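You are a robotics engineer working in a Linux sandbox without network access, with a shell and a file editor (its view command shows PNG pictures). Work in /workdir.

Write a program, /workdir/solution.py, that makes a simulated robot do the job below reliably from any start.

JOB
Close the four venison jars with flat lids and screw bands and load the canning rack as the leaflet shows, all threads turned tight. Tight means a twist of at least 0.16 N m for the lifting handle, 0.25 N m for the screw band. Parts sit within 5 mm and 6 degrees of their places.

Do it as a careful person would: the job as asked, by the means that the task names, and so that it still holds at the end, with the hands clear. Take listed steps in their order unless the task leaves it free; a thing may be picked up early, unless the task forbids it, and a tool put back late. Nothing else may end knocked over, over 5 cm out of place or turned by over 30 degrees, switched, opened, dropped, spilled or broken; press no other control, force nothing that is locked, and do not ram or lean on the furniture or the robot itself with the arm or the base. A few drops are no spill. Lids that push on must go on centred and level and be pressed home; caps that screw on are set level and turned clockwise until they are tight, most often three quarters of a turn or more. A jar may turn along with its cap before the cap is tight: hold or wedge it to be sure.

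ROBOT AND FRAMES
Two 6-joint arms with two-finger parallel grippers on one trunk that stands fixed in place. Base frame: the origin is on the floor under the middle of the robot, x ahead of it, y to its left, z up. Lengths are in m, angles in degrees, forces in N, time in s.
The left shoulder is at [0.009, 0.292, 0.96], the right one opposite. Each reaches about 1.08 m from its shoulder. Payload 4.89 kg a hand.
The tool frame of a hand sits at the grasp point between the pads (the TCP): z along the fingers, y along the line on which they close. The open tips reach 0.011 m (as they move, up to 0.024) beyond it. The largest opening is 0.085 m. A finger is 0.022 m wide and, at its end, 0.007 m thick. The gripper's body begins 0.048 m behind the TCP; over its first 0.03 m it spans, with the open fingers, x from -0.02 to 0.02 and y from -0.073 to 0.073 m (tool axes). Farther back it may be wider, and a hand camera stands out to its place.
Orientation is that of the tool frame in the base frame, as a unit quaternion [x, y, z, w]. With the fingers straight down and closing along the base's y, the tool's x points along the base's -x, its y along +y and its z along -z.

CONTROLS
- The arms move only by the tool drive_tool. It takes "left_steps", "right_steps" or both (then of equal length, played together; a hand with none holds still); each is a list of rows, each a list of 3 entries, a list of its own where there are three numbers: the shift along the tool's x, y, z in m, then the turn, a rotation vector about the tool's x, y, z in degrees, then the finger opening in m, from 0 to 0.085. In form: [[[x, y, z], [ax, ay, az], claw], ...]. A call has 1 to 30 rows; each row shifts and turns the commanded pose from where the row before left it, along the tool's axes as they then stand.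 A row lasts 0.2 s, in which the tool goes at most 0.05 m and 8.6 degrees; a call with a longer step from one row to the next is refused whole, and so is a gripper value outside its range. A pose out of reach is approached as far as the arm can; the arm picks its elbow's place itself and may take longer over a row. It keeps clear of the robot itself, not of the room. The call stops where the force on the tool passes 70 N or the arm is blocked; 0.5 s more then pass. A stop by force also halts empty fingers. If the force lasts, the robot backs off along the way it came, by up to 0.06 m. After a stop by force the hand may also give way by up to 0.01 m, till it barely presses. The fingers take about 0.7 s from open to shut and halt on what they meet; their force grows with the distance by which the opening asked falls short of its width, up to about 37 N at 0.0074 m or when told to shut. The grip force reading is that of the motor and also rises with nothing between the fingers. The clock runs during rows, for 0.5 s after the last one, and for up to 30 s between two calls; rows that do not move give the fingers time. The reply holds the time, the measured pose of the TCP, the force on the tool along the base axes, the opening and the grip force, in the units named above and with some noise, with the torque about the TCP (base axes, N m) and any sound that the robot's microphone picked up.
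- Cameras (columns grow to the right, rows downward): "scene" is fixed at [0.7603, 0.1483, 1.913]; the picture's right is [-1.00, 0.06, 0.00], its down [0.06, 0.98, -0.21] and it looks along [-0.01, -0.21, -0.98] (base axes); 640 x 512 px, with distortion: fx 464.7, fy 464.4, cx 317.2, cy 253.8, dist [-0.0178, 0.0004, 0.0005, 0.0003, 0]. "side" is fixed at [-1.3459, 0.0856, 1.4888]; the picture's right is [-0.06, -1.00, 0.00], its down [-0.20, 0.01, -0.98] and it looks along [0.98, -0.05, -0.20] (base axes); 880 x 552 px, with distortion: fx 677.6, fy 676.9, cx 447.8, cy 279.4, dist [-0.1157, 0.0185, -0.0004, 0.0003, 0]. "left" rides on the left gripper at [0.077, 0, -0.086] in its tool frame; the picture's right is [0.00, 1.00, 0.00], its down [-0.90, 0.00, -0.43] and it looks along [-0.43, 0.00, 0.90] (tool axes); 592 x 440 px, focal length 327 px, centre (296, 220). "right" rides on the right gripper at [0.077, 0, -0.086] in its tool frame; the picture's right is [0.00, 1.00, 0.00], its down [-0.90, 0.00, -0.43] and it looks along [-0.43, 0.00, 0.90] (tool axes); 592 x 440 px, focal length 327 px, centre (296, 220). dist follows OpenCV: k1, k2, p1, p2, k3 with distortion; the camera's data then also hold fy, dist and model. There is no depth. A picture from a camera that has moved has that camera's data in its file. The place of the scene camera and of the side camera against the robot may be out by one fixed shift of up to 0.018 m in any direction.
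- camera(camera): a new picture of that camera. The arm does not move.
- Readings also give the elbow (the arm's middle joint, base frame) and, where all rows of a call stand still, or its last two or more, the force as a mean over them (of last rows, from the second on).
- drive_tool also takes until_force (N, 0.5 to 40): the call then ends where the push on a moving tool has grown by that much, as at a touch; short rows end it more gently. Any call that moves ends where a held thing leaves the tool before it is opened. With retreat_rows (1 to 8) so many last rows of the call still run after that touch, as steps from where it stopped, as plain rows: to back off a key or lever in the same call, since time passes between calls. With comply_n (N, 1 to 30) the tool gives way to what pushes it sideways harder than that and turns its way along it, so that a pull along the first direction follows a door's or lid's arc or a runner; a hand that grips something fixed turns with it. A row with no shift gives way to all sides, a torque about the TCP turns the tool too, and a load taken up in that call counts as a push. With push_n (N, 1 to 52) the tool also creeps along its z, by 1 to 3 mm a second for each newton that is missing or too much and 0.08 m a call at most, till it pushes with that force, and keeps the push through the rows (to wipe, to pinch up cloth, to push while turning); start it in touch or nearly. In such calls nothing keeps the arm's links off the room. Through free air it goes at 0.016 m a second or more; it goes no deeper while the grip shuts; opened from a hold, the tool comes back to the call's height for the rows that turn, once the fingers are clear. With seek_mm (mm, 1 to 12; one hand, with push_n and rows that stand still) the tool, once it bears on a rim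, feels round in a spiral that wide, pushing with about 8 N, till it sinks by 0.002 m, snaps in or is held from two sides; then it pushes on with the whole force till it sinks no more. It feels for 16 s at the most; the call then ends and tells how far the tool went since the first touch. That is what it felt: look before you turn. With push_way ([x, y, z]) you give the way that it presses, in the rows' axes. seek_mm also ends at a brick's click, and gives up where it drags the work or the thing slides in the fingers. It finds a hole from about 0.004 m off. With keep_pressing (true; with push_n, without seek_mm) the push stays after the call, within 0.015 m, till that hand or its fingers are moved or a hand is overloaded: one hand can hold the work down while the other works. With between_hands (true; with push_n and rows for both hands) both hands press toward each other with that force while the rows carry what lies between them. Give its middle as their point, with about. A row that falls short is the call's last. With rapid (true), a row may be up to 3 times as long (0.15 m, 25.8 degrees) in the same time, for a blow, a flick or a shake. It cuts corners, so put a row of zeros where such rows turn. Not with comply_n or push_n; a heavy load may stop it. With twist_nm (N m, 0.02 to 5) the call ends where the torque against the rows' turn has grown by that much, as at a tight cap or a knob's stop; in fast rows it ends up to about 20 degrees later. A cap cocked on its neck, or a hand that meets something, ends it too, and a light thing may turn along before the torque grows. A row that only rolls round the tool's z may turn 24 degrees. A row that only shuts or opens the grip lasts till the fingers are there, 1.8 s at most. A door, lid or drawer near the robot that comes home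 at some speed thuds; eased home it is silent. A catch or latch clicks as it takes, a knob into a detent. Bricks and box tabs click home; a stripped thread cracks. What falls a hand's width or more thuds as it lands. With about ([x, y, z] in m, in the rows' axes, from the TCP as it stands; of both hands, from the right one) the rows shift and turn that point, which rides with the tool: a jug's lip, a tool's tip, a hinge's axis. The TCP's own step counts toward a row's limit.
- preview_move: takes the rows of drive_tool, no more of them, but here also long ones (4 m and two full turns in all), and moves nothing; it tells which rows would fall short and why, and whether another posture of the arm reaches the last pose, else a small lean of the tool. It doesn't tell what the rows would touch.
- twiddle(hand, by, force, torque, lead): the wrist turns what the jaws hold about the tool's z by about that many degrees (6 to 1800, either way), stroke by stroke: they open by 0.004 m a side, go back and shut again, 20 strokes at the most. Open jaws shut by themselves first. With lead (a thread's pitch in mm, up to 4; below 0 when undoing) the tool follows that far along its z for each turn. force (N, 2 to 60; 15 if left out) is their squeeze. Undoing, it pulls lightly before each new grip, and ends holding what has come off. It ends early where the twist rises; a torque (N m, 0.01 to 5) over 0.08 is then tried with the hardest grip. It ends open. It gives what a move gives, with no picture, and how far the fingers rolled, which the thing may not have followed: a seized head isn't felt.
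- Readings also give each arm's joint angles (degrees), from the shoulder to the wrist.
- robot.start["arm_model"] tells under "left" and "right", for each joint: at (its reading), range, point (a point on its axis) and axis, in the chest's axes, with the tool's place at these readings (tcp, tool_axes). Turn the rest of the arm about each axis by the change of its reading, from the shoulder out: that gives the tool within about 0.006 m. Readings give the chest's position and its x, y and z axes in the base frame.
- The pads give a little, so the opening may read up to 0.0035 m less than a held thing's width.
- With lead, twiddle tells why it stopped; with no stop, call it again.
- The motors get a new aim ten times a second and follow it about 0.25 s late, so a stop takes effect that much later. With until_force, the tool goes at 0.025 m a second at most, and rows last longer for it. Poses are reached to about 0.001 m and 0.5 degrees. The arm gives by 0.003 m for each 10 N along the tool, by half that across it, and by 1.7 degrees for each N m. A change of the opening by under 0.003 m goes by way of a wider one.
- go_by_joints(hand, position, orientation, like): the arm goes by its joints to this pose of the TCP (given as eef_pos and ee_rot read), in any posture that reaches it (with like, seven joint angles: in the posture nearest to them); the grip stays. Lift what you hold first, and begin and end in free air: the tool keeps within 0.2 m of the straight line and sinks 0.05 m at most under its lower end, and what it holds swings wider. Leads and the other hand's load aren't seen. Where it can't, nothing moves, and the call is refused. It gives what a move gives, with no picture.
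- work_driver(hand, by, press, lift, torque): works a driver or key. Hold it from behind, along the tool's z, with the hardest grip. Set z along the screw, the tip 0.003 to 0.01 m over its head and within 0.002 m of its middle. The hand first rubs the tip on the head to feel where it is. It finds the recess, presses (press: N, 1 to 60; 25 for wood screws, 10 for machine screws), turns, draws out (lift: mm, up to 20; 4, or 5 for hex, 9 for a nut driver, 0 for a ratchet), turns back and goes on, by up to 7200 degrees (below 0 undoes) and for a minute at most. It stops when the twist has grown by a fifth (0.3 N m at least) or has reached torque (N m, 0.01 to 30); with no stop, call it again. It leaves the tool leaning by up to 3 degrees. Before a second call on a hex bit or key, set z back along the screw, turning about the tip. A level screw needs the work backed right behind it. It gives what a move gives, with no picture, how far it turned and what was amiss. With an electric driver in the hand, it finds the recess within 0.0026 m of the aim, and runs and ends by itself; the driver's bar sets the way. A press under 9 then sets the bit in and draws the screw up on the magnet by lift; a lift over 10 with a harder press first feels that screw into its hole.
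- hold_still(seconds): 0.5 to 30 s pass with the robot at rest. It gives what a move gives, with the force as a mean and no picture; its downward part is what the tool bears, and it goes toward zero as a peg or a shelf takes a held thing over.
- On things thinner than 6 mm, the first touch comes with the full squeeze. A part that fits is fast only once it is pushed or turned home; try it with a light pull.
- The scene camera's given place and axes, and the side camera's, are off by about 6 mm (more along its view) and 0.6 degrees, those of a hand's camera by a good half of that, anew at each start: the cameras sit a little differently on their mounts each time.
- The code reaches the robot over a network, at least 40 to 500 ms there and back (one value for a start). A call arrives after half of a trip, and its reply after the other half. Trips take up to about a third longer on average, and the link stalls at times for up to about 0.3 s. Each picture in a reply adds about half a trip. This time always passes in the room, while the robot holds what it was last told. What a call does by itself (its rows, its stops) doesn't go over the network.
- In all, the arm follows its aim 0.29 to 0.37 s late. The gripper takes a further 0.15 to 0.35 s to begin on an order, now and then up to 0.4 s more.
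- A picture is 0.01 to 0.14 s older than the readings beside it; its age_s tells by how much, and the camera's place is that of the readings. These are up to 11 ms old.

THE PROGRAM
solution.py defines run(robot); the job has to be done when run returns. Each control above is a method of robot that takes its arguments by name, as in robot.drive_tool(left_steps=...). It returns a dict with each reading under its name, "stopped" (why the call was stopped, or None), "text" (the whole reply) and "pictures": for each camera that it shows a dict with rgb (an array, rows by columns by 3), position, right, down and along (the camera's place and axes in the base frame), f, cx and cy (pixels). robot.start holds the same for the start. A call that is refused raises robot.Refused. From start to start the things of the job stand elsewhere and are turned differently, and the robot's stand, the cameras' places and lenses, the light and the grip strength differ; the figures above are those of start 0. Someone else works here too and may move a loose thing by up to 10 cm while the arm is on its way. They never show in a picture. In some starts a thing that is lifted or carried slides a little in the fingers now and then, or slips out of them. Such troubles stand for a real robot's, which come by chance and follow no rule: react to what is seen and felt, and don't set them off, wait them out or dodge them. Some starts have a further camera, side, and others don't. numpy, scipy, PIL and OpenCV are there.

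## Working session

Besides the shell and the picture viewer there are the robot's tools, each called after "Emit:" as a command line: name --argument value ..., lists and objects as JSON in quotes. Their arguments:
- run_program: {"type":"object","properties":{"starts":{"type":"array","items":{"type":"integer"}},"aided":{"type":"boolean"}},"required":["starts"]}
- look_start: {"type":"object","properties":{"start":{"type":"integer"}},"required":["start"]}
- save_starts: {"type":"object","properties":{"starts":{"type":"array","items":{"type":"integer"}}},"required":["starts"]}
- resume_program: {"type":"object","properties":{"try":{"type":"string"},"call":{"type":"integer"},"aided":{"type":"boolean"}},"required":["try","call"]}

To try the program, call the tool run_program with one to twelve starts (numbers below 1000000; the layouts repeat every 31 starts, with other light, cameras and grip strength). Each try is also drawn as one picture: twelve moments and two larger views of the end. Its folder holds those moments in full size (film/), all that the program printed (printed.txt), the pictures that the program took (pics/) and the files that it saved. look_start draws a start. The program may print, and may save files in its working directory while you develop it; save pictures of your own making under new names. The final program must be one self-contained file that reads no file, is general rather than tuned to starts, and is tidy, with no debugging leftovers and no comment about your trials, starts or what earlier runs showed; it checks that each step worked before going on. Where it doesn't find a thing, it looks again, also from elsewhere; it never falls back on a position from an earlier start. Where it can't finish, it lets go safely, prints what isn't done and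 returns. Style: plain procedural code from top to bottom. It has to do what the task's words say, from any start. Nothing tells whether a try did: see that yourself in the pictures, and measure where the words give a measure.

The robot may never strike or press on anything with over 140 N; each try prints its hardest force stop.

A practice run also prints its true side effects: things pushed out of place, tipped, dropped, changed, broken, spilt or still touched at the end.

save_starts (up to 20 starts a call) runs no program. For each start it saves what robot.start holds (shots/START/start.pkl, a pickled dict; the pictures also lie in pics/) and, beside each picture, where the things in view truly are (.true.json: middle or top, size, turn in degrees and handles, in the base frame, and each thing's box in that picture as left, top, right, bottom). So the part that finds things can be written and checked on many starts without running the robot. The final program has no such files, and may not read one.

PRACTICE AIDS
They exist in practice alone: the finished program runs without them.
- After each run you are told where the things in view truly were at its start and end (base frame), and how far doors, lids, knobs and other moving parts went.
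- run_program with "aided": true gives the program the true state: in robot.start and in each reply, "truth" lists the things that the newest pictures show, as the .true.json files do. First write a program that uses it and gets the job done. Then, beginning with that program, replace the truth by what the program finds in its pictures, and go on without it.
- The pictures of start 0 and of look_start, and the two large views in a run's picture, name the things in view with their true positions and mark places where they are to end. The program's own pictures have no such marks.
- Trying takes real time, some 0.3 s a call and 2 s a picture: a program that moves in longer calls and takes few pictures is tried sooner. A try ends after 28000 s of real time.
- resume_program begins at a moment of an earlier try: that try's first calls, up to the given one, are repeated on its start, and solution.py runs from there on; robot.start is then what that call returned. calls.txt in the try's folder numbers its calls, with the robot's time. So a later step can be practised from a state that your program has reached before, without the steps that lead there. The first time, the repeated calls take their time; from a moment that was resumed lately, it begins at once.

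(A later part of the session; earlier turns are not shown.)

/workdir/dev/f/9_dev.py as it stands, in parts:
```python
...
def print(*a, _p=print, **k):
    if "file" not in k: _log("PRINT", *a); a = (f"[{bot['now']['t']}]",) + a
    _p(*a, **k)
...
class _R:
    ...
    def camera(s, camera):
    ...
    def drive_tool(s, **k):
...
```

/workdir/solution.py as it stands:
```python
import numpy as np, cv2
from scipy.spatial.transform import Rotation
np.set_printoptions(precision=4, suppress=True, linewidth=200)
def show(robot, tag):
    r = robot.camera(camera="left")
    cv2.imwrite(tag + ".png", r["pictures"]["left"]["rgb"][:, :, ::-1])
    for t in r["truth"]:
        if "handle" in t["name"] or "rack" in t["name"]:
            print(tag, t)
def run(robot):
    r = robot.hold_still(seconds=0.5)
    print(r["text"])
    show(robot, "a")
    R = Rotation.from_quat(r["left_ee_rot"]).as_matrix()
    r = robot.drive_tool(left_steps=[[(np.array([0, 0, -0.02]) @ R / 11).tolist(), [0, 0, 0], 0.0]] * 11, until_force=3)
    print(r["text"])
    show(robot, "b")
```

```bash
cd /workdir; cp dev/final_039.py solution.py; python - <<'EOF'
import glob,os,re
for d in sorted(glob.glob('runs/03[0-9]_*')+glob.glob('runs/02[5-9]_*')):
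    if not os.path.exists(d+'/calls.txt'): continue
    p=sorted(glob.glob(d+'/pics/*.png'),key=lambda f:int(os.path.basename(f).split('_')[0]))
    n=0
    for f in p[::-1]:
        if 'left' in f: n+=1
        else: break
    t=''
    if os.path.exists(d+'/log.txt'):
        L=open(d+'/log.txt').read().split('fitting the handle')
        t=' '.join(str(x.count('touch<insert')) for x in L[1:])
    print(d,n,t, open(d+'/printed.txt').read().strip().split('\n')[-1][:60])
EOF
```

```text
runs/025_start6 0  [1629.6]  tw -0.6 f0 58.8 m0 0.03 -> F [-7.6, -3.5, 59.1] M 
runs/026_start0 7 1 0 [1510.2] Done.
runs/026_start1 15 0 0 4 0 [1665.6] Done.
runs/026_start10 10 4 0 [1489.3] Done.
runs/026_start11 12 0 0 1 0 [1635.7] Done.
runs/026_start12 7 1 0 [1412.7] Done.
runs/026_start13 7 1 0 [1744.1] Done.
runs/026_start14 7 1 0 [1455.2] Done.
runs/026_start15 11 4 0 [1658.3] Done.
runs/026_start5 8 1 0 [1556.0] Done.
runs/026_start7 33 0 0 0 0 0 0 0 0 0 0 1 0 [1881.2] Done.
runs/026_start8 11 5 0 [1505.7] Done.
runs/026_start9 8 1 0 [1462.9] Done.
runs/027_start16 0  [2413.7] Not done: laying a lid and what follows it.
runs/027_start17 0  [2766.6] Not done: laying a lid and what follows it.
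runs/027_start18 0  [3689.8] Not done: laying a lid and what follows it.
runs/027_start19 106  [1588.8] Not done: loading a jar and what follows it.
runs/027_start20 0  [1883.5] Not done: tightening a band and what follows it.
runs/027_start21 13 0 0 2 0 [1812.6] Done.
runs/028_start22 7 1 0 [1448.4] Done.
runs/028_start23 2  [951.4] Nothing is done: no loose lid is to be seen.
runs/028_start24 7 1 0 [1542.8] Done.
runs/028_start25 10 4 0 [1417.8] Done.
runs/028_start26 9 1 0 [1821.9] Done.
runs/028_start27 7 1 0 [1959.1] Done.
runs/028_start28 10 4 0 [1506.7] Done.
runs/028_start29 9 3 0 [1413.5] Done.
runs/028_start30 10 4 0 [1503.4] Done.
runs/028_start47 7 1 0 [1498.9] Done.
runs/028_start50 10 4 0 [1489.8] Done.
runs/028_start51 7 1 0 [1658.2] Done.
runs/029_start23 10 4 0 [1735.5] Done.
runs/029_start27 7 1 0 [1793.9] Done.
runs/029_start32 7 1 0 [1571.2] Done.
runs/029_start33 9 3 0 [1611.5] Done.
runs/029_start34 7 1 0 [1612.6] Done.
runs/029_start35 11 1 0 [1573.0] Done.
runs/029_start36 10 4 0 [1765.2] Done.
runs/029_start37 8 2 0 [1985.7] Done.
runs/029_start38 7 1 0 [1525.7] Done.
runs/029_start39 10 4 0 [1420.2] Done.
runs/029_start40 10 4 0 [1519.9] Done.
runs/029_start51 7 1 0 [1859.6] Done.
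runs/030_start37 0  rise4 [('jar', [0.743, 0.024, 0.966], 0), ('lid', [0.743, 0.
runs/031_start37 0     [0.8084, -0.054, 0.9888] [-0.1 -0.4  0.1] [23.4, 70.5, 0.
runs/032_start35 0  [4284.8] Not done: laying a lid and what follows it.
runs/032_start37 10  [4358.8] Not done: laying a lid and what follows it.
runs/032_start41 15 0 0 4 0 [2818.8] Done.
runs/032_start42 10  [4980.3] Not done: laying a lid and what follows it.
runs/032_start43 14 0 0 3 0 [2211.4] Done.
runs/032_start44 12 0 0 1 0 [2011.3] Done.
runs/032_start45 0  [4240.9] Not done: laying a lid and what follows it.
runs/032_start46 14 0 0 3 0 [1898.7] Done.
runs/033_start45 0  [1375.3] While laying a lid: the upturned lid is not between
runs/034_start45 0  [1214.9] While laying a lid: the upturned lid is not between
runs/035_start37 0  [1153.3] While laying a lid: the upturned lid slipped out of
runs/036_start37 5  [1139.8] While laying a lid: a upturned lid is no longer whe
runs/037_start37 0  [1057.0] 8 0 0.001 w 0.0536 g 29.3 F [0.6, 0.5, 3.1] -> 0.05
runs/038_start37 0  
runs/039_start100 7  Done.
runs/039_start101 7  Done.
runs/039_start102 32  Done.
runs/039_start103 7  Done.
runs/039_start104 8  Done.
runs/039_start105 8  Done.
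runs/039_start106 9  Done.
runs/039_start107 7  Done.
runs/039_start108 7  Done.
runs/039_start109 10  Done.
runs/039_start110 7  Done.
runs/039_start111 9  Done.
```

```bash
cd /workdir; for f in runs/02[6-9]_*/printed.txt runs/039_*/printed.txt; do grep -H "While" $f | sed 's/\/printed.txt//; s/runs\///' | head -6; done | cut -c1-150
```

```text
026_start0:[248.0] While loading a jar: a jar is no longer where it was.
026_start1:[293.8] While loading a jar: the jar slipped out of the fingers.
026_start1:[1418.4] While fitting the handle: the rack is not to be seen.
026_start11:[1402.5] While fitting the handle: the rack is not to be seen.
026_start13:[277.0] While loading a jar: a jar is no longer where it was.
026_start13:[653.7] While laying a lid: the lid is not between the fingers.
026_start13:[716.5] While laying a lid: the lid is not between the fingers.
026_start13:[777.7] While laying a lid: the lid is not between the fingers.
026_start7:[337.4] While loading a jar: a jar is no longer where it was.
026_start7:[1491.2] While fitting the handle: the rack is not to be seen.
026_start7:[1526.6] While fitting the handle: the rack is not to be seen.
026_start7:[1566.7] While fitting the handle: the rack is not to be seen.
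026_start7:[1609.2] While fitting the handle: the rack is not to be seen.
026_start7:[1644.5] While fitting the handle: the rack is not to be seen.
027_start16:[415.7] While loading a jar: the jar slipped out of the fingers.
027_start16:[521.2] While laying a lid: the lid slipped out of the fingers.
027_start16:[714.5] While laying a lid: the right arm met something on its way.
027_start16:[717.0] While freeing the right hand: the right arm met something on its way.
027_start16:[719.3] While freeing the right hand: the right arm met something on its way.
027_start16:[721.5] While freeing the right hand: the right arm met something on its way.
027_start17:[418.6] While loading a jar: the jar slipped out of the fingers.
027_start17:[446.7] While loading a jar: a jar is no longer where it was.
027_start17:[552.9] While laying a lid: the lid slipped out of the fingers.
027_start17:[813.4] While laying a lid: the right arm met something on its way.
027_start17:[931.4] While laying a lid: the right arm met something on its way.
027_start17:[1041.9] While laying a lid: the right arm met something on its way.
027_start18:[416.1] While loading a jar: the jar slipped out of the fingers.
027_start18:[464.6] While loading a jar: the jar slipped out of the fingers.
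027_start18:[663.9] While laying a lid: the lid slipped out of the fingers.
027_start18:[877.7] While laying a lid: the right arm met something on its way.
027_start18:[1039.2] While laying a lid: the right arm met something on its way.
027_start18:[1209.7] While laying a lid: the right arm met something on its way.
027_start19:[268.6] While loading a jar: a jar is no longer where it was.
027_start19:[405.9] While loading a jar: the jar slipped out of the fingers.
027_start19:[847.0] While loading a jar: no loose jar is to be seen.
027_start19:[1195.3] While loading a jar: no loose jar is to be seen.
027_start19:[1526.2] While loading a jar: no loose jar is to be seen.
027_start20:[355.3] While loading a jar: the jar slipped out of the fingers.
027_start20:[473.4] While loading a jar: a jar is no longer where it was.
027_start20:[514.8] While loading a jar: a jar is no longer where it was.
027_start20:[786.8] While laying a lid: the lid slipped out of the fingers.
027_start20:[1260.3] While screwing a band on: the band slipped out of the fingers.
027_start20:[1555.0] While tightening a band: the band is not to be seen on its jar.
027_start21:[286.2] While loading a jar: the jar slipped out of the fingers.
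027_start21:[674.4] While laying a lid: the lid slipped out of the fingers.
027_start21:[1076.4] While screwing a band on: the band slipped out of the fingers.
027_start21:[1571.6] While fitting the handle: the handle slipped out of the fingers.
028_start27:[1096.2] While screwing a band on: the band is not centred on its jar.
028_start27:[1139.4] While screwing a band on: a band is no longer where it was.
028_start27:[1222.6] While screwing a band on: the band is not centred on its jar.
028_start47:[397.9] While loading a jar: a jar is no longer where it was.
028_start50:[966.2] While screwing a band on: a band is no longer where it was.
028_start51:[377.5] While loading a jar: the jar does not sit right in the fingers.
028_start51:[456.7] While loading a jar: the jar does not sit right in the fingers.
028_start51:[536.2] While loading a jar: the jar does not sit right in the fingers.
029_start27:[349.4] While loading a jar: a jar is no longer where it was.
029_start35:[763.8] While screwing a band on: a band is no longer where it was.
029_start36:[340.8] While loading a jar: the jar slipped out of the fingers.
029_start36:[492.5] While loading a jar: a jar is no longer where it was.
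029_start37:[307.3] While loading a jar: a jar is no longer where it was.
029_start37:[865.2] While screwing a band on: the band does not go into its place.
029_start37:[1098.9] While screwing a band on: the band is not centred on its jar.
029_start37:[1182.4] While screwing a band on: the band is not centred on its jar.
029_start51:[999.5] While laying a lid: the lid slipped out of the fingers.
039_start102:While fitting the handle: the handle does not go onto the stud.
039_start103:While loading a jar: the jar is no longer where it was.
039_start105:While loading a jar: the jar is no longer where it was.
039_start107:While loading a jar: the jar is no longer where it was.
039_start109:While screwing a band on: the band is no longer where it was.
```

```bash
cd /workdir; for d in runs/02[689]_*; do [ -f $d/log.txt ] && awk '/fitting the handle/{on=1} on && / load handle/{l=$0} on && /again rack/{r=$0} on && /touch<insert/{n++; if(n==1){print FILENAME; print "  " r; print "  " l}; print "    " $0}' $d/log.txt | cut -c1-190; done | head -150
```

```text
runs/026_start0/log.txt
  [1336.0 2097]   again rack -> rack [ 0.6567 -0.0072  0.9442] az -180 tilt 0.0 e 0.41 c 1.00 err [-0.3  0.8  6.2] ttilt 0 moved [ 0.2 -0.1  0.1]
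  [1378.7 2149]   load handle [ 0.6565 -0.0107  1.0443] az -79 tilt 0.1 e 0.00 c 0.00 err [-0.5 -0.7  0.3] ttilt 1 tool [30.4 -0.  50.8]
    [1384.8]   #656 touch<insert left {'until_force': 3} [0.6475, 0.003, 1.0698] F [1.9, -2.4, -1.5] M [0.14, -0.04, -0.02] w 0.056 row 10 (left hand): the force on the tool changed by as mu
runs/026_start1/log.txt
  [1450.8 2466]   again rack -> rack [ 0.5864 -0.0074  0.9449] az -180 tilt 0.0 e 0.40 c 0.95 err [-0.6 -0.4  6.9] ttilt 0 moved [0.1 0.5 0.2]
  [1498.5 2559]   load handle [ 0.5853 -0.0072  1.0465] az 58 tilt 0.1 e 0.00 c 0.00 err [-0.7 -0.2  0.5] ttilt 0 tool [28.9 -0.5 50.9]
    [1507.2]   #689 touch<insert left {'until_force': 3} [0.5773, 0.0047, 1.0794] F [-1.4, 0.6, -0.8] M [-0.02, 0.14, 0.03] w 0.056 row 5 (left hand): the force on the tool changed by as muc
    [1517.4]   #696 touch<insert left {'until_force': 3} [0.5776, 0.0032, 1.0801] F [0.8, -0.5, -1.2] M [0.0, -0.04, -0.01] w 0.056 row 6 (left hand): the force on the tool changed by as muc
    [1527.7]   #703 touch<insert left {'until_force': 3} [0.5783, 0.0049, 1.0792] F [-2.2, -0.5, 1.3] M [-0.05, 0.18, -0.05] w 0.056 row 6 (left hand): the force on the tool changed by as mu
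    [1535.2]   #707 touch<insert left {'until_force': 3} [0.5759, 0.0041, 1.0697] F [5.3, -3.8, 0.2] M [0.02, 0.13, -0.01] w 0.056 row 11 (left hand): the force on the tool changed by as muc
runs/026_start10/log.txt
  [1278.4 1984]   again rack -> rack [0.6345 0.1074 0.9438] az -180 tilt 0.0 e 0.48 c 1.00 err [0.5 0.4 5.8] ttilt 0 moved [ 0.8  0.4 -0. ]
  [1325.2 2025]   load handle [0.6346 0.1073 1.0442] az -148 tilt 0.2 e 0.00 c 0.00 err [ 0.6 -0.7  0.2] ttilt 0 tool [29.6  0.1 51.5]
    [1333.2]   #656 touch<insert left {'until_force': 3} [0.6235, 0.1185, 1.0792] F [-0.6, 0.0, -0.9] M [0.01, 0.06, -0.02] w 0.0558 row 5 (left hand): the force on the tool changed by as mu
    [1339.7]   #660 touch<insert left {'until_force': 3} [0.6251, 0.1182, 1.0803] F [-0.5, 0.1, 0.6] M [-0.03, 0.0, 0.02] w 0.0558 row 6 (left hand): the force on the tool changed by as much
    [1349.6]   #667 touch<insert left {'until_force': 3} [0.6243, 0.1191, 1.0793] F [0.5, 0.1, -0.6] M [0.04, 0.06, -0.05] w 0.0558 row 5 (left hand): the force on the tool changed by as muc
    [1358.0]   #672 touch<insert left {'until_force': 3} [0.6231, 0.1184, 1.0703] F [0.9, -2.3, -1.5] M [0.07, 0.04, -0.01] w 0.0558 row 11 (left hand): the force on the tool changed by as m
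runs/026_start11/log.txt
  [1435.4 2153]   again rack -> rack [0.6433 0.0523 0.9447] az -180 tilt 0.0 e 0.42 c 1.00 err [-0.7  0.3  6.7] ttilt 0 moved [0.2 0.4 0.1]
  [1486.0 2247]   load handle [0.6449 0.051  1.0458] az 166 tilt 0.4 e 0.00 c 0.00 err [ 0.9 -1.  -0.2] ttilt 1 tool [29.6  0.  51.8]
    [1496.2]   #644 touch<insert left {'until_force': 3} [0.6331, 0.0619, 1.0699] F [3.9, -3.8, -0.6] M [-0.1, 0.04, -0.02] w 0.0558 row 10 (left hand): the force on the tool changed by as m
runs/026_start12/log.txt
  [1234.7 1996]   again rack -> rack [ 0.6569 -0.0084  0.9441] az -180 tilt 0.0 e 0.45 c 1.00 err [-0.1 -0.4  6.1] ttilt 0 moved [-0.1 -0.2 -0.1]
  [1276.0 2030]   load handle [ 0.657  -0.0084  1.0458] az -65 tilt 0.2 e 0.00 c 0.00 err [-0.  -1.4 -0.2] ttilt 1 tool [28.9 -0.4 52.3]
    [1284.9]   #632 touch<insert left {'until_force': 3} [0.6464, 0.0042, 1.0701] F [2.5, -2.9, -1.1] M [0.01, 0.1, 0.02] w 0.0563 row 10 (left hand): the force on the tool changed by as muc
runs/026_start13/log.txt
  [1564.9 2535]   again rack -> rack [0.6459 0.0602 0.9446] az -180 tilt 0.0 e 0.45 c 1.00 err [-0.1  0.2  6.6] ttilt 0 moved [0.6 0.5 0.1]
  [1607.0 2594]   load handle [0.6466 0.0612 1.046 ] az 118 tilt 0.1 e 0.00 c 0.00 err [-1.4  1.2 -0. ] ttilt 1 tool [30.9 -0.1 49.9]
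    [1613.3]   #668 touch<insert left {'until_force': 3} [0.6344, 0.0689, 1.0704] F [-3.2, 0.8, -2.2] M [-0.01, -0.06, 0.02] w 0.0561 row 11 (left hand): the force on the tool changed by as 
runs/026_start14/log.txt
  [1269.0 2011]   again rack -> rack [0.6095 0.1566 0.9446] az -180 tilt 0.0 e 0.40 c 1.00 err [0.5 0.6 6.6] ttilt 0 moved [0.3 0.3 0.2]
  [1315.0 2049]   load handle [0.6104 0.1566 1.0423] az 132 tilt 0.5 e 0.00 c 0.00 err [ 0.4 -1.4 -0.7] ttilt 1 tool [31.5 -0.1 54. ]
    [1325.1]   #607 touch<insert left {'until_force': 3} [0.5986, 0.1671, 1.0728] F [5.4, -4.7, -1.0] M [0.02, -0.01, 0.04] w 0.0562 row 11 (left hand): the force on the tool changed by as m
runs/026_start15/log.txt
  [1428.8 2195]   again rack -> rack [0.6131 0.0174 0.9437] az -180 tilt 0.0 e 0.42 c 1.00 err [1.1 0.4 5.7] ttilt 0 moved [ 0.9  0.8 -0.1]
  [1475.0 2293]   load handle [0.6132 0.0176 1.0454] az 5 tilt 0.3 e 0.00 c 0.00 err [ 0.2 -0.4  0.4] ttilt 1 tool [29.9 -0.3 50.9]
    [1481.8]   #630 touch<insert left {'until_force': 3} [0.6042, 0.0285, 1.0788] F [-0.9, -0.4, -0.7] M [-0.03, 0.16, -0.03] w 0.0559 row 6 (left hand): the force on the tool changed by as 
    [1493.1]   #637 touch<insert left {'until_force': 3} [0.6054, 0.0301, 1.08] F [0.5, 0.2, -0.4] M [-0.02, -0.02, 0.01] w 0.0559 row 6 (left hand): the force on the tool changed by as much
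    [1504.5]   #644 touch<insert left {'until_force': 3} [0.6044, 0.0311, 1.0801] F [0.4, 0.1, 0.1] M [-0.01, -0.01, 0.03] w 0.0559 row 5 (left hand): the force on the tool changed by as muc
    [1515.3]   #650 touch<insert left {'until_force': 3} [0.6033, 0.0291, 1.0702] F [0.6, -3.9, -6.4] M [0.05, 0.15, 0.0] w 0.0559 row 9 (left hand): the force on the tool changed by as much
runs/026_start5/log.txt
  [1367.4 2111]   again rack -> rack [ 0.5649 -0.0148  0.9446] az -180 tilt 0.0 e 0.42 c 1.00 err [-0.1  0.2  6.6] ttilt 0 moved [ 0.8  0.4 -0.1]
  [1413.9 2163]   load handle [ 0.5636 -0.0174  1.0462] az 131 tilt 0.0 e 0.00 c 0.00 err [-0.4  0.6  0.2] ttilt 0 tool [30.5  0.4 51.5]
    [1423.8]   #658 touch<insert left {'until_force': 3} [0.5529, -0.0055, 1.0715] F [-1.0, -2.2, -0.6] M [-0.1, 0.04, -0.06] w 0.0561 row 10 (left hand): the force on the tool changed by as
runs/026_start7/log.txt
  [1678.4 2593]   again rack -> rack [0.6437 0.0473 0.9439] az -180 tilt 0.0 e 0.41 c 1.00 err [0.7 0.3 5.9] ttilt 0 moved [0.7 0.2 0. ]
  [1728.7 2654]   load handle [0.6455 0.0456 1.044 ] az 133 tilt 1.5 e 0.00 c 0.00 err [ 1.5 -2.4 -1. ] ttilt 1 tool [26.3 -0.5 54.7]
    [1735.6]   #707 touch<insert left {'until_force': 3} [0.6327, 0.0583, 1.0694] F [4.3, -3.8, -2.3] M [-0.05, -0.07, -0.02] w 0.0558 row 11 (left hand): the force on the tool changed by as
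runs/026_start8/log.txt
  [1290.6 2014]   again rack -> rack [0.578  0.0552 0.9451] az -180 tilt 0.0 e 0.42 c 1.00 err [0.  0.2 7.1] ttilt 0 moved [ 0.7  0.4 -0.4]
  [1335.8 2044]   load handle [0.5798 0.0527 1.046 ] az 29 tilt 0.3 e 0.00 c 0.00 err [-0.2  0.7  1. ] ttilt 0 tool [31.1  0.6 49.8]
    [1340.4]   #641 touch<insert left {'until_force': 3} [0.5683, 0.0631, 1.0815] F [-0.8, 0.3, -1.2] M [0.01, -0.04, -0.02] w 0.0559 row 5 (left hand): the force on the tool changed by as m
    [1350.1]   #648 touch<insert left {'until_force': 3} [0.5691, 0.0641, 1.0805] F [0.1, -0.1, -1.1] M [0.02, -0.01, 0.01] w 0.0559 row 5 (left hand): the force on the tool changed by as mu
    [1356.4]   #652 touch<insert left {'until_force': 3} [0.5696, 0.0647, 1.0815] F [-0.1, -0.1, -0.8] M [0.01, -0.02, 0.03] w 0.0559 row 6 (left hand): the force on the tool changed by as m
    [1366.4]   #659 touch<insert left {'until_force': 3} [0.5686, 0.0653, 1.0792] F [-0.3, -1.2, -1.2] M [-0.05, 0.06, -0.01] w 0.0559 row 7 (left hand): the force on the tool changed by as 
    [1376.8]   #666 touch<insert left {'until_force': 3} [0.5672, 0.0646, 1.0713] F [1.1, 1.6, -1.6] M [0.03, -0.16, 0.09] w 0.0559 row 10 (left hand): the force on the tool changed by as mu
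runs/026_start9/log.txt
  [1290.4 2103]   again rack -> rack [0.6218 0.099  0.9437] az -180 tilt 0.0 e 0.45 c 1.00 err [-0.2  0.   5.7] ttilt 0 moved [ 0.2  0.5 -0.2]
  [1334.3 2146]   load handle [0.6217 0.0994 1.0468] az -170 tilt 0.3 e 0.00 c 0.00 err [-1.3  0.4 -0.2] ttilt 1 tool [30.4 -0.2 50.3]
    [1340.4]   #629 touch<insert left {'until_force': 3} [0.6098, 0.108, 1.0695] F [-3.4, 0.2, -2.0] M [-0.04, -0.07, -0.04] w 0.0562 row 11 (left hand): the force on the tool changed by as 
runs/028_start22/log.txt
  [1267.0 2134]   again rack -> rack [0.5726 0.122  0.9436] az -180 tilt 0.0 e 0.50 c 1.00 err [1.6 1.  5.6] ttilt 0 moved [ 1.7  1.1 -0.4]
  [1310.2 2161]   load handle [0.5707 0.1219 1.045 ] az 152 tilt 0.2 e 0.00 c 0.00 err [ 0.7 -0.1 -0. ] ttilt 0 tool [26.9  0.2 53.2]
    [1319.2]   #628 touch<insert left {'until_force': 3} [0.5613, 0.1315, 1.0705] F [2.4, -1.4, -2.9] M [-0.01, 0.08, 0.02] w 0.0559 row 11 (left hand): the force on the tool changed by as m
runs/028_start24/log.txt
  [1359.9 2215]   again rack -> rack [0.6569 0.0595 0.9441] az -180 tilt 0.0 e 0.54 c 1.00 err [ 1.9 -0.5  6.1] ttilt 0 moved [2.1 0.2 0. ]
  [1404.3 2243]   load handle [0.6553 0.0601 1.0439] az 93 tilt 0.3 e 0.00 c 0.00 err [ 0.3  0.1 -0.1] ttilt 0 tool [29.5 -0.3 51.2]
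    [1413.8]   #641 touch<insert left {'until_force': 3} [0.6441, 0.0707, 1.0701] F [3.8, 0.0, -0.6] M [-0.14, 0.12, 0.02] w 0.056 row 10 (left hand): the force on the tool changed by as muc
runs/028_start25/log.txt
  [1210.4 2101]   again rack -> rack [0.6233 0.0991 0.9442] az -180 tilt 0.0 e 0.55 c 1.00 err [1.3 1.1 6.2] ttilt 0 moved [ 1.7  0.9 -0.4]
  [1255.2 2128]   load handle [0.6237 0.0979 1.0467] az 162 tilt 0.2 e 0.00 c 0.00 err [ 0.7 -0.1  0.7] ttilt 0 tool [28.7 -0.1 50.8]
    [1262.6]   #626 touch<insert left {'until_force': 3} [0.6119, 0.1109, 1.0786] F [-2.7, 0.2, 0.7] M [0.03, 0.19, -0.01] w 0.0559 row 6 (left hand): the force on the tool changed by as muc
    [1271.6]   #633 touch<insert left {'until_force': 3} [0.6125, 0.1095, 1.0794] F [-0.3, 0.2, -1.5] M [0.03, -0.01, -0.02] w 0.0559 row 5 (left hand): the force on the tool changed by as m
    [1280.3]   #640 touch<insert left {'until_force': 3} [0.6118, 0.1105, 1.0782] F [0.0, -1.2, -0.4] M [-0.06, 0.09, -0.03] w 0.0559 row 6 (left hand): the force on the tool changed by as m
    [1288.6]   #646 touch<insert left {'until_force': 3} [0.6111, 0.1097, 1.0692] F [-1.1, -3.0, -1.1] M [0.07, -0.05, -0.04] w 0.0559 row 10 (left hand): the force on the tool changed by as
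runs/028_start26/log.txt
  [1583.6 2258]   again rack -> rack [0.6556 0.0506 0.9431] az -180 tilt 0.0 e 0.51 c 1.00 err [0.6 0.6 5.1] ttilt 0 moved [ 0.8  0.4 -0.8]
  [1660.8 2322]   load handle [0.6555 0.0501 1.0452] az 13 tilt 0.3 e 0.00 c 0.00 err [-0.5  0.1 -0.8] ttilt 1 tool [29.8 -0.3 50.2]
    [1671.6]   #704 touch<insert left {'until_force': 3} [0.6446, 0.0613, 1.0721] F [-1.1, -1.2, -0.9] M [-0.11, 0.0, 0.02] w 0.0562 row 9 (left hand): the force on the tool changed by as mu
runs/028_start27/log.txt
  [1747.0 2465]   again rack -> rack [0.6225 0.0984 0.9452] az -180 tilt 0.0 e 0.59 c 1.00 err [ 0.5 -0.6  7.2] ttilt 0 moved [1.2 0.7 1.9]
  [1798.9 2518]   load handle [0.6219 0.0984 1.0458] az -132 tilt 0.2 e 0.00 c 0.00 err [-0.1 -0.6 -0.2] ttilt 0 tool [30.2 -0.3 51.4]
    [1807.3]   #713 touch<insert left {'until_force': 3} [0.6116, 0.1091, 1.0703] F [1.8, 1.1, -1.0] M [-0.05, 0.08, 0.04] w 0.0559 row 10 (left hand): the force on the tool changed by as mu
runs/028_start28/log.txt
  [1309.0 2181]   again rack -> rack [0.5758 0.1298 0.9445] az -180 tilt 0.0 e 0.49 c 1.00 err [ 1.8 -0.2  6.5] ttilt 0 moved [1.8 0.6 0.2]
  [1355.7 2210]   load handle [0.5746 0.1304 1.0449] az -115 tilt 0.2 e 0.00 c 0.00 err [ 0.6 -0.6 -0.1] ttilt 1 tool [29.6 -0.1 51.3]
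    [1360.5]   #652 touch<insert left {'until_force': 3} [0.563, 0.1413, 1.0782] F [0.5, 0.7, -1.0] M [0.03, 0.02, 0.03] w 0.0561 row 6 (left hand): the force on the tool changed by as much
    [1369.8]   #659 touch<insert left {'until_force': 3} [0.5648, 0.1413, 1.0794] F [-0.7, -0.5, -0.5] M [-0.04, 0.12, 0.02] w 0.0561 row 6 (left hand): the force on the tool changed by as m
    [1378.1]   #665 touch<insert left {'until_force': 3} [0.5643, 0.1435, 1.0802] F [-0.2, 0.0, 1.0] M [-0.01, -0.02, -0.01] w 0.0561 row 5 (left hand): the force on the tool changed by as m
    [1386.1]   #670 touch<insert left {'until_force': 3} [0.5644, 0.1417, 1.0701] F [2.5, -3.3, -1.7] M [0.2, 0.03, 0.05] w 0.0561 row 11 (left hand): the force on the tool changed by as muc
runs/028_start29/log.txt
  [1221.3 2109]   again rack -> rack [ 0.6592 -0.006   0.9424] az -180 tilt 0.0 e 0.45 c 1.00 err [2.2 1.  4.4] ttilt 0 moved [ 2.5  1.6 -1.9]
  [1266.0 2136]   load handle [ 0.6556 -0.0086  1.0456] az -160 tilt 0.1 e 0.00 c 0.00 err [-0.4 -0.6  0.6] ttilt 0 tool [29.1 -0.2 51.3]
    [1273.2]   #651 touch<insert left {'until_force': 3} [0.646, 0.0037, 1.0791] F [-1.3, 1.3, -0.6] M [0.14, 0.12, 0.0] w 0.056 row 5 (left hand): the force on the tool changed by as much
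    [1281.5]   #658 touch<insert left {'until_force': 3} [0.6471, 0.0046, 1.0797] F [0.3, 0.5, -0.9] M [0.04, 0.04, 0.02] w 0.056 row 5 (left hand): the force on the tool changed by as much
    [1290.8]   #665 touch<insert left {'until_force': 3} [0.6466, 0.0039, 1.0699] F [-1.2, 0.7, -2.5] M [0.15, -0.14, -0.05] w 0.056 row 10 (left hand): the force on the tool changed by as m
runs/028_start30/log.txt
  [1302.6 2104]   again rack -> rack [0.658  0.0634 0.9434] az -180 tilt 0.0 e 0.49 c 1.00 err [1.  0.4 5.4] ttilt 0 moved [ 1.2  0.6 -1.3]
  [1349.7 2132]   load handle [0.6584 0.0641 1.0459] az 124 tilt 1.1 e 0.00 c 0.00 err [ 0.4  0.1 -0.1] ttilt 1 tool [29.4  0.1 51.7]
    [1355.4]   #662 touch<insert left {'until_force': 3} [0.6457, 0.0733, 1.08] F [1.1, 0.1, -0.1] M [0.09, 0.05, 0.0] w 0.0561 row 5 (left hand): the force on the tool changed by as much
    [1364.6]   #669 touch<insert left {'until_force': 3} [0.6475, 0.0748, 1.0802] F [0.5, 0.2, 1.6] M [-0.01, -0.05, -0.03] w 0.0561 row 6 (left hand): the force on the tool changed by as mu
    [1370.0]   #673 touch<insert left {'until_force': 3} [0.6462, 0.0752, 1.0788] F [-0.4, -0.3, -2.1] M [-0.03, 0.08, -0.03] w 0.0561 row 6 (left hand): the force on the tool changed by as 
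    [1379.9]   #680 touch<insert left {'until_force': 3} [0.646, 0.0747, 1.0701] F [2.6, -2.8, -1.5] M [0.18, 0.0, -0.03] w 0.0561 row 10 (left hand): the force on the tool changed by as muc
runs/028_start47/log.txt
  [1317.7 2087]   again rack -> rack [0.642  0.0578 0.945 ] az -180 tilt 0.0 e 0.46 c 1.00 err [2.  1.8 7. ] ttilt 0 moved [2.2 2.5 0.6]
  [1365.0 2115]   load handle [0.6391 0.0562 1.0431] az -177 tilt 0.3 e 0.00 c 0.00 err [ 1.1 -0.8  0.1] ttilt 1 tool [29.1  0.2 52.8]
    [1374.3]   #643 touch<insert left {'until_force': 3} [0.628, 0.0666, 1.0708] F [4.9, -2.2, -2.0] M [-0.01, 0.16, 0.06] w 0.056 row 10 (left hand): the force on the tool changed by as muc
runs/028_start50/log.txt
  [1299.7 2124]   again rack -> rack [0.6383 0.0337 0.9442] az -180 tilt 0.0 e 0.58 c 1.00 err [ 2.3 -0.3  6.2] ttilt 0 moved [2.7 0.6 0.1]
  [1339.0 2150]   load handle [0.6365 0.0335 1.0448] az 50 tilt 0.1 e 0.00 c 0.00 err [-0.5  0.5  0.8] ttilt 0 tool [26.2  0.2 58.9]
    [1343.5]   #669 touch<insert left {'until_force': 3} [0.6243, 0.0438, 1.0848] F [-0.1, -0.7, -1.7] M [0.01, 0.03, 0.01] w 0.056 row 6 (left hand): the force on the tool changed by as muc
    [1352.4]   #676 touch<insert left {'until_force': 3} [0.6252, 0.0451, 1.0841] F [-0.8, 1.2, -0.7] M [0.08, 0.07, -0.01] w 0.056 row 6 (left hand): the force on the tool changed by as muc
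    [1361.3]   #683 touch<insert left {'until_force': 3} [0.6244, 0.0452, 1.0838] F [0.2, -0.1, -1.1] M [0.02, 0.08, -0.04] w 0.056 row 6 (left hand): the force on the tool changed by as muc
    [1368.8]   #688 touch<insert left {'until_force': 3} [0.6243, 0.045, 1.0757] F [1.8, -2.3, -0.6] M [-0.1, 0.02, -0.01] w 0.056 row 11 (left hand): the force on the tool changed by as muc
runs/028_start51/log.txt
  [1477.6 2197]   again rack -> rack [0.5684 0.1158 0.9438] az -180 tilt 0.0 e 0.49 c 1.00 err [ 1.4 -0.2  5.8] ttilt 0 moved [ 1.5  0.6 -0.2]
  [1521.3 2225]   load handle [0.5668 0.1169 1.0461] az -20 tilt 0.1 e 0.00 c 0.00 err [-0.2 -1.1  0.1] ttilt 0 tool [29.9  0.2 50.9]
    [1526.6]   #740 touch<insert left {'until_force': 3} [0.5574, 0.1266, 1.0698] F [0.3, -0.3, -0.3] M [0.09, -0.06, 0.07] w 0.0558 row 10 (left hand): the force on the tool changed by as m
runs/029_start23/log.txt
  [1498.7 2345]   again rack -> rack [0.528  0.0084 0.9439] az -180 tilt 0.0 e 0.58 c 1.00 err [ 2.  -0.6  5.9] ttilt 0 moved [ 1.8 -0.1 -0. ]
  [1549.8 2382]   load handle [0.5254 0.0098 1.0455] az 159 tilt 0.1 e 0.00 c 0.00 err [-0.6 -0.2  0.5] ttilt 0 tool [29.5  0.1 51.3]
    [1555.5]   #646 touch<insert left {'until_force': 3} [0.5163, 0.0195, 1.0786] F [0.0, 0.0, -1.8] M [0.05, 0.05, 0.02] w 0.056 row 6 (left hand): the force on the tool changed by as much
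    [1567.1]   #653 touch<insert left {'until_force': 3} [0.5164, 0.0207, 1.0784] F [-1.1, -0.3, -1.1] M [0.05, 0.05, 0.0] w 0.056 row 7 (left hand): the force on the tool changed by as much
    [1575.7]   #658 touch<insert left {'until_force': 3} [0.5157, 0.0217, 1.0784] F [0.1, -1.3, -1.4] M [-0.08, 0.09, 0.01] w 0.056 row 6 (left hand): the force on the tool changed by as muc
    [1588.1]   #665 touch<insert left {'until_force': 3} [0.5156, 0.0201, 1.0702] F [5.5, -3.2, -1.2] M [0.08, -0.12, 0.05] w 0.056 row 10 (left hand): the force on the tool changed by as mu
runs/029_start27/log.txt
  [1580.9 2374]   again rack -> rack [0.6232 0.0986 0.9453] az -180 tilt 0.0 e 0.51 c 1.00 err [ 1.2 -0.4  7.3] ttilt 0 moved [2.2 0.3 2. ]
  [1631.4 2408]   load handle [0.6203 0.0987 1.045 ] az 180 tilt 0.1 e 0.00 c 0.00 err [ 0.3 -0.3 -0. ] ttilt 0 tool [30.  -0.2 51. ]
    [1638.2]   #658 touch<insert left {'until_force': 3} [0.6111, 0.1095, 1.0699] F [-0.2, -0.3, 0.2] M [0.04, -0.03, -0.05] w 0.0564 row 9 (left hand): the force on the tool changed by as m
runs/029_start32/log.txt
  [1369.6 2234]   again rack -> rack [ 0.5868 -0.0077  0.9447] az -180 tilt 0.0 e 0.50 c 1.00 err [-0.2 -0.7  6.7] ttilt 0 moved [1.  0.9 0.5]
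  [1417.7 2267]   load handle [ 0.5865 -0.0081  1.0431] az 147 tilt 0.2 e 0.00 c 0.00 err [-0.5 -0.1  0.1] ttilt 1 tool [30.1 -0.5 49.9]
    [1427.9]   #656 touch<insert left {'until_force': 3} [0.5762, 0.0032, 1.07] F [-0.1, 0.1, 0.0] M [-0.09, -0.03, 0.02] w 0.056 row 10 (left hand): the force on the tool changed by as muc
runs/029_start33/log.txt
  [1393.4 2197]   again rack -> rack [ 0.5878 -0.0154  0.9439] az -180 tilt 0.0 e 0.48 c 1.00 err [2.8 0.6 5.9] ttilt 0 moved [ 2.7  1.  -0.3]
  [1442.3 2231]   load handle [ 0.5841 -0.014   1.0455] az 77 tilt 0.1 e 0.00 c 0.00 err [ 1.1 -1.  -0.5] ttilt 1 tool [30.3  0.  51.2]
    [1451.6]   #642 touch<insert left {'until_force': 3} [0.5735, -0.0062, 1.0789] F [-0.2, -0.8, -0.8] M [0.0, 0.03, 0.0] w 0.0562 row 6 (left hand): the force on the tool changed by as muc
    [1462.2]   #649 touch<insert left {'until_force': 3} [0.575, -0.0055, 1.0796] F [-0.1, -0.4, -0.1] M [0.0, 0.04, -0.01] w 0.0562 row 5 (left hand): the force on the tool changed by as mu
    [1474.0]   #656 touch<insert left {'until_force': 3} [0.5747, -0.0059, 1.0702] F [0.4, -3.1, -3.0] M [-0.08, 0.03, 0.0] w 0.0562 row 10 (left hand): the force on the tool changed by as m
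runs/029_start34/log.txt
  [1413.0 2255]   again rack -> rack [0.6888 0.0243 0.9422] az -180 tilt 0.0 e 0.54 c 1.00 err [2.8 1.3 4.2] ttilt 0 moved [ 2.6  1.8 -1.5]
  [1464.3 2291]   load handle [0.6894 0.0217 1.0466] az -93 tilt 0.1 e 0.00 c 0.00 err [ 0.4 -0.3 -0.4] ttilt 1 tool [29.9 -0.5 52.8]
    [1471.6]   #661 touch<insert left {'until_force': 3} [0.6756, 0.034, 1.0714] F [2.4, -0.8, -0.9] M [0.01, 0.06, 0.03] w 0.0561 row 9 (left hand): the force on the tool changed by as much
runs/029_start35/log.txt
  [1309.8 2191]   again rack -> rack [ 0.6697 -0.0001  0.9431] az -180 tilt 0.0 e 0.55 c 1.00 err [ 2.7 -0.1  5.1] ttilt 0 moved [ 2.5  0.4 -0.8]
  [1430.9 2290]   load handle [0.6655 0.0007 1.0444] az -109 tilt 0.3 e 0.00 c 0.00 err [ 0.5 -1.3  0.4] ttilt 1 tool [29.9 -0.4 51.8]
    [1439.5]   #718 touch<insert left {'until_force': 3} [0.6563, 0.0101, 1.0707] F [1.9, -3.3, -1.1] M [0.1, 0.0, -0.01] w 0.0559 row 10 (left hand): the force on the tool changed by as muc
runs/029_start36/log.txt
  [1529.9 2273]   again rack -> rack [ 0.5668 -0.0146  0.9432] az -180 tilt 0.0 e 0.57 c 1.00 err [1.8 1.4 5.2] ttilt 0 moved [ 2.3  1.4 -1.6]
```

```bash
cd /workdir; cat > solution.py <<'EOF'
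import numpy as np, cv2
from scipy.spatial.transform import Rotation
np.set_printoptions(precision=4, suppress=True, linewidth=200)
S = {}
def pose():
    r = S["r"]; return np.array(r["left_eef_pos"]), Rotation.from_quat(r["left_ee_rot"]).as_matrix()
def go(robot, p, R):
    for _ in range(4):
        h, A = pose()
        S["r"] = robot.drive_tool(left_steps=[[((p - h) @ A).tolist(), Rotation.from_matrix(A.T @ R).as_rotvec(degrees=True).tolist(), 0.0], [[0,0,0],[0,0,0],0.0]])
        if np.linalg.norm(pose()[0] - p) < 0.0005: break
def run(robot):
    S["r"] = robot.hold_still(seconds=0.5)
    p0, R0 = pose()
    offs = [(x, y) for x in np.arange(-2.4, 2.5, 0.8) for y in np.arange(-2.4, 2.5, 0.8)]
    offs.sort(key=lambda o: -np.hypot(*o))
    for x, y in offs:
        go(robot, p0 + [x / 1000, y / 1000, 0], R0)
        a = pose()[0]
        S["r"] = r = robot.drive_tool(left_steps=[[(np.array([0, 0, -0.02]) @ pose()[1] / 11).tolist(), [0, 0, 0], 0.0]] * 11, until_force=3)
        print(f"{x:5.1f} {y:5.1f}", ((a - p0) * 1000).round(1), ((pose()[0] - p0) * 1000).round(1), r["left_wrist_force"], r["left_moment"], "IN" if pose()[0][2] < p0[2] - 0.01 else "")
        go(robot, np.r_[pose()[0][:2], p0[2]], pose()[1])
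    r = robot.camera(camera="left")
    print([t for t in r["truth"] if "handle" in t["name"] or "rack" in t["name"]])
EOF
```

```text
(no output)
```

Emit:
resume_program --try "039_start102" --call 631 --aided true

```text
start 102: the program ran to its end; ended at 1723 s after 310 calls; force stops 0; side effects: jar handle is still touched; picture: runs/042_start102/film.png
truly, at the start (base frame, m): canning rack middle [0.622, 0.098, 0.938], turned -45.0 degrees; venison jar middle [0.474, 0.164, 0.96], turned -46.0 degrees; flat lid middle [0.898, -0.039, 0.932], turned -46.0 degrees; venison jar middle [0.535, 0.245, 0.96], turned 27.0 degrees; flat lid middle [0.958, -0.1, 0.932], turned -46.0 degrees; venison jar middle [0.477, 0.364, 0.96], turned 95.0 degrees; flat lid middle [0.835, -0.1, 0.932], turned -46.0 degrees; venison jar middle [0.391, 0.249, 0.96], turned -74.0 degrees; flat lid middle [0.895, -0.162, 0.932], turned -46.0 degrees; lifting handle middle [0.681, 0.242, 0.923], turned 43.0 degrees; screw band middle [0.674, -0.092, 0.922], turned -37.0 degrees; screw band middle [0.726, -0.167, 0.922], turned -39.0 degrees; screw band middle [0.798, -0.228, 0.922], turned 99.0 degrees; screw band middle [0.783, -0.003, 0.922], turned -72.0 degrees; steel mixing bowl middle [0.827, 0.332, 0.976], turned -45.0 degrees
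truly, at the end (base frame, m): canning rack middle [0.619, 0.1, 0.938], turned -44.0 degrees; venison jar middle [0.685, 0.103, 0.966], turned -102.0 degrees; flat lid middle [0.62, 0.036, 1.011], turned -89.0 degrees; venison jar middle [0.621, 0.036, 0.966], turned -18.0 degrees; flat lid middle [0.555, 0.102, 1.011], turned -73.0 degrees; venison jar middle [0.555, 0.101, 0.966], turned 32.0 degrees; flat lid middle [0.684, 0.103, 1.011], turned -85.0 degrees; venison jar middle [0.62, 0.165, 0.966], turned -119.0 degrees; flat lid middle [0.621, 0.166, 1.011], turned -79.0 degrees; lifting handle middle [0.619, 0.1, 1.022], turned -136.0 degrees; screw band middle [0.685, 0.103, 1.008], turned -175.0 degrees; screw band middle [0.62, 0.165, 1.008], turned -168.0 degrees; screw band middle [0.555, 0.101, 1.008], turned -21.0 degrees; screw band middle [0.621, 0.036, 1.008], turned 146.0 degrees; steel mixing bowl middle [0.827, 0.332, 0.976], turned -45.0 degrees; ribbed draining board middle [0.896, -0.1, 0.922], turned -46.0 degrees
 0.2 -1.7  0.6] [-0.5 -2.2 -4.5] [0.1, -0.9, 0.3] [-0.02, -0.03, 0.03] 
 -1.6  -1.6 [-1.8 -1.5  0.1] [-1.6 -1.4 -4.7] [0.0, 0.6, 0.8] [-0.01, -0.05, 0.01] 
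 -1.6   1.6 [-1.4  1.  -0.7] [-1.4  1.6 -7. ] [0.8, -1.3, -1.7] [-0.02, -0.08, 0.02] 
  1.6  -1.6 [ 1.1 -1.7 -0.3] [ 1.6 -2.  -4.4] [0.1, -0.3, 1.1] [0.02, -0.02, -0.01] 
  1.6   1.6 [1.4 1.4 0. ] [  0.3  -0.2 -14.8] [0.5, -4.7, -0.9] [0.09, -0.01, -0.02] IN
  0.8   1.6 [ 0.3  1.8 -0.1] [ -0.6   1.6 -14.7] [-3.3, 0.7, -1.1] [0.06, -0.22, -0.08] IN
  1.6   0.8 [ 1.1  1.2 -0.6] [ 0.9  0.7 -6.6] [0.4, -0.4, -0.9] [-0.05, 0.12, -0.02] 
 -1.6   0.8 [-1.7  0.9 -0.2] [-2.3  1.1 -4.3] [-0.3, -0.6, 0.8] [-0.02, 0.02, 0.02] 
 -0.8   1.6 [-0.9  1.7 -0.1] [ -0.1   1.9 -12.7] [-1.3, -0.2, -1.9] [-0.02, 0.04, -0.01] IN
  0.8  -1.6 [ 0.7 -1.4  0.9] [ 1.3 -2.  -4.4] [0.4, 0.4, 0.3] [-0.04, 0.02, 0.0] 
  1.6  -0.8 [ 1.7 -0.7  0.5] [ 2.  -0.7 -4.6] [1.1, -0.2, -0.4] [-0.01, -0.03, 0.0] 
 -1.6  -0.8 [-1.4 -1.  -0.1] [-2.  -0.5 -4.7] [-0.1, -0.2, -0.1] [0.03, -0.07, -0.02] 
 -0.8  -1.6 [-0.6 -2.   0. ] [-0.2 -1.8 -4.4] [-0.6, -0.3, -0.6] [0.02, 0.0, 0.03] 
  0.0   1.6 [-0.2  2.   0.1] [ -1.    2.5 -14.5] [-3.4, 1.8, -3.3] [-0.06, -0.19, -0.03] IN
  1.6   0.0 [ 1.3 -0.5  0.4] [ 0.8 -0.2 -4.5] [0.1, 0.1, 0.5] [-0.01, -0.03, -0.02] 
 -1.6   0.0 [-1.3  0.   0.1] [ -1.8   1.3 -13.5] [0.2, 0.1, -2.1] [0.1, 0.03, -0.02] IN
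  0.0  -1.6 [ 0.4 -1.5 -0.1] [ 0.1 -1.4 -4.3] [0.0, -0.5, -0.3] [-0.04, -0.1, 0.01] 
  0.8   0.8 [ 1.1  1.1 -0.2] [ 0.9  1.3 -5. ] [-0.4, -0.1, 0.3] [0.05, 0.06, 0.02] 
 -0.8   0.8 [-1.   0.5  0. ] [-0.7  0.6 -6. ] [0.7, 0.6, -1.9] [0.12, 0.0, -0.02] 
  0.8  -0.8 [ 0.9 -0.6  0.3] [ 0.4 -0.4 -0.3] [0.2, 0.7, -0.6] [0.08, 0.17, 0.0] 
 -0.8  -0.8 [-0.8 -0.6  0.2] [-0.7 -0.5 -0.2] [2.4, 0.9, 0.3] [0.2, -0.17, -0.01] 
  0.0   0.8 [0.2 0.6 0.2] [ 0.3  0.9 -1.1] [-0.3, 1.5, -0.8] [0.12, 0.09, -0.02] 
  0.8   0.0 [ 1.2  0.  -0.2] [ 1.2  0.2 -0.9] [-1.8, 1.0, -1.3] [0.24, 0.31, -0.03] 
 -0.8   0.0 [-0.6  0.2 -0.3] [-0.6  0.4 -0.9] [0.0, 0.2, -1.4] [0.15, -0.05, -0.02] 
  0.0  -0.8 [ 0.2 -1.2 -0.1] [ 0.1 -0.8 -0.3] [0.2, -0.7, -1.5] [-0.01, 0.01, -0.01] 
  0.0   0.0 [-0.5 -0.3  0.2] [-1.3  0.4 -8.9] [-2.0, 2.3, -1.5] [0.16, 0.2, -0.02] 
[{'name': 'canning rack', 'centre': [0.619, 0.1, 0.938], 'size': [0.208, 0.208, 0.049], 'yaw': -44.0, 'tilt': 0, 'foot_top_z': [0.914, 0.963]}, {'name': 'lifting handle', 'centre': [0.619, 0.1, 1.022], 'size': [0.056, 0.018, 0.12], 'yaw': -136.0, 'tilt': 0, 'foot_top_z': [0.962, 1.083]}]
```

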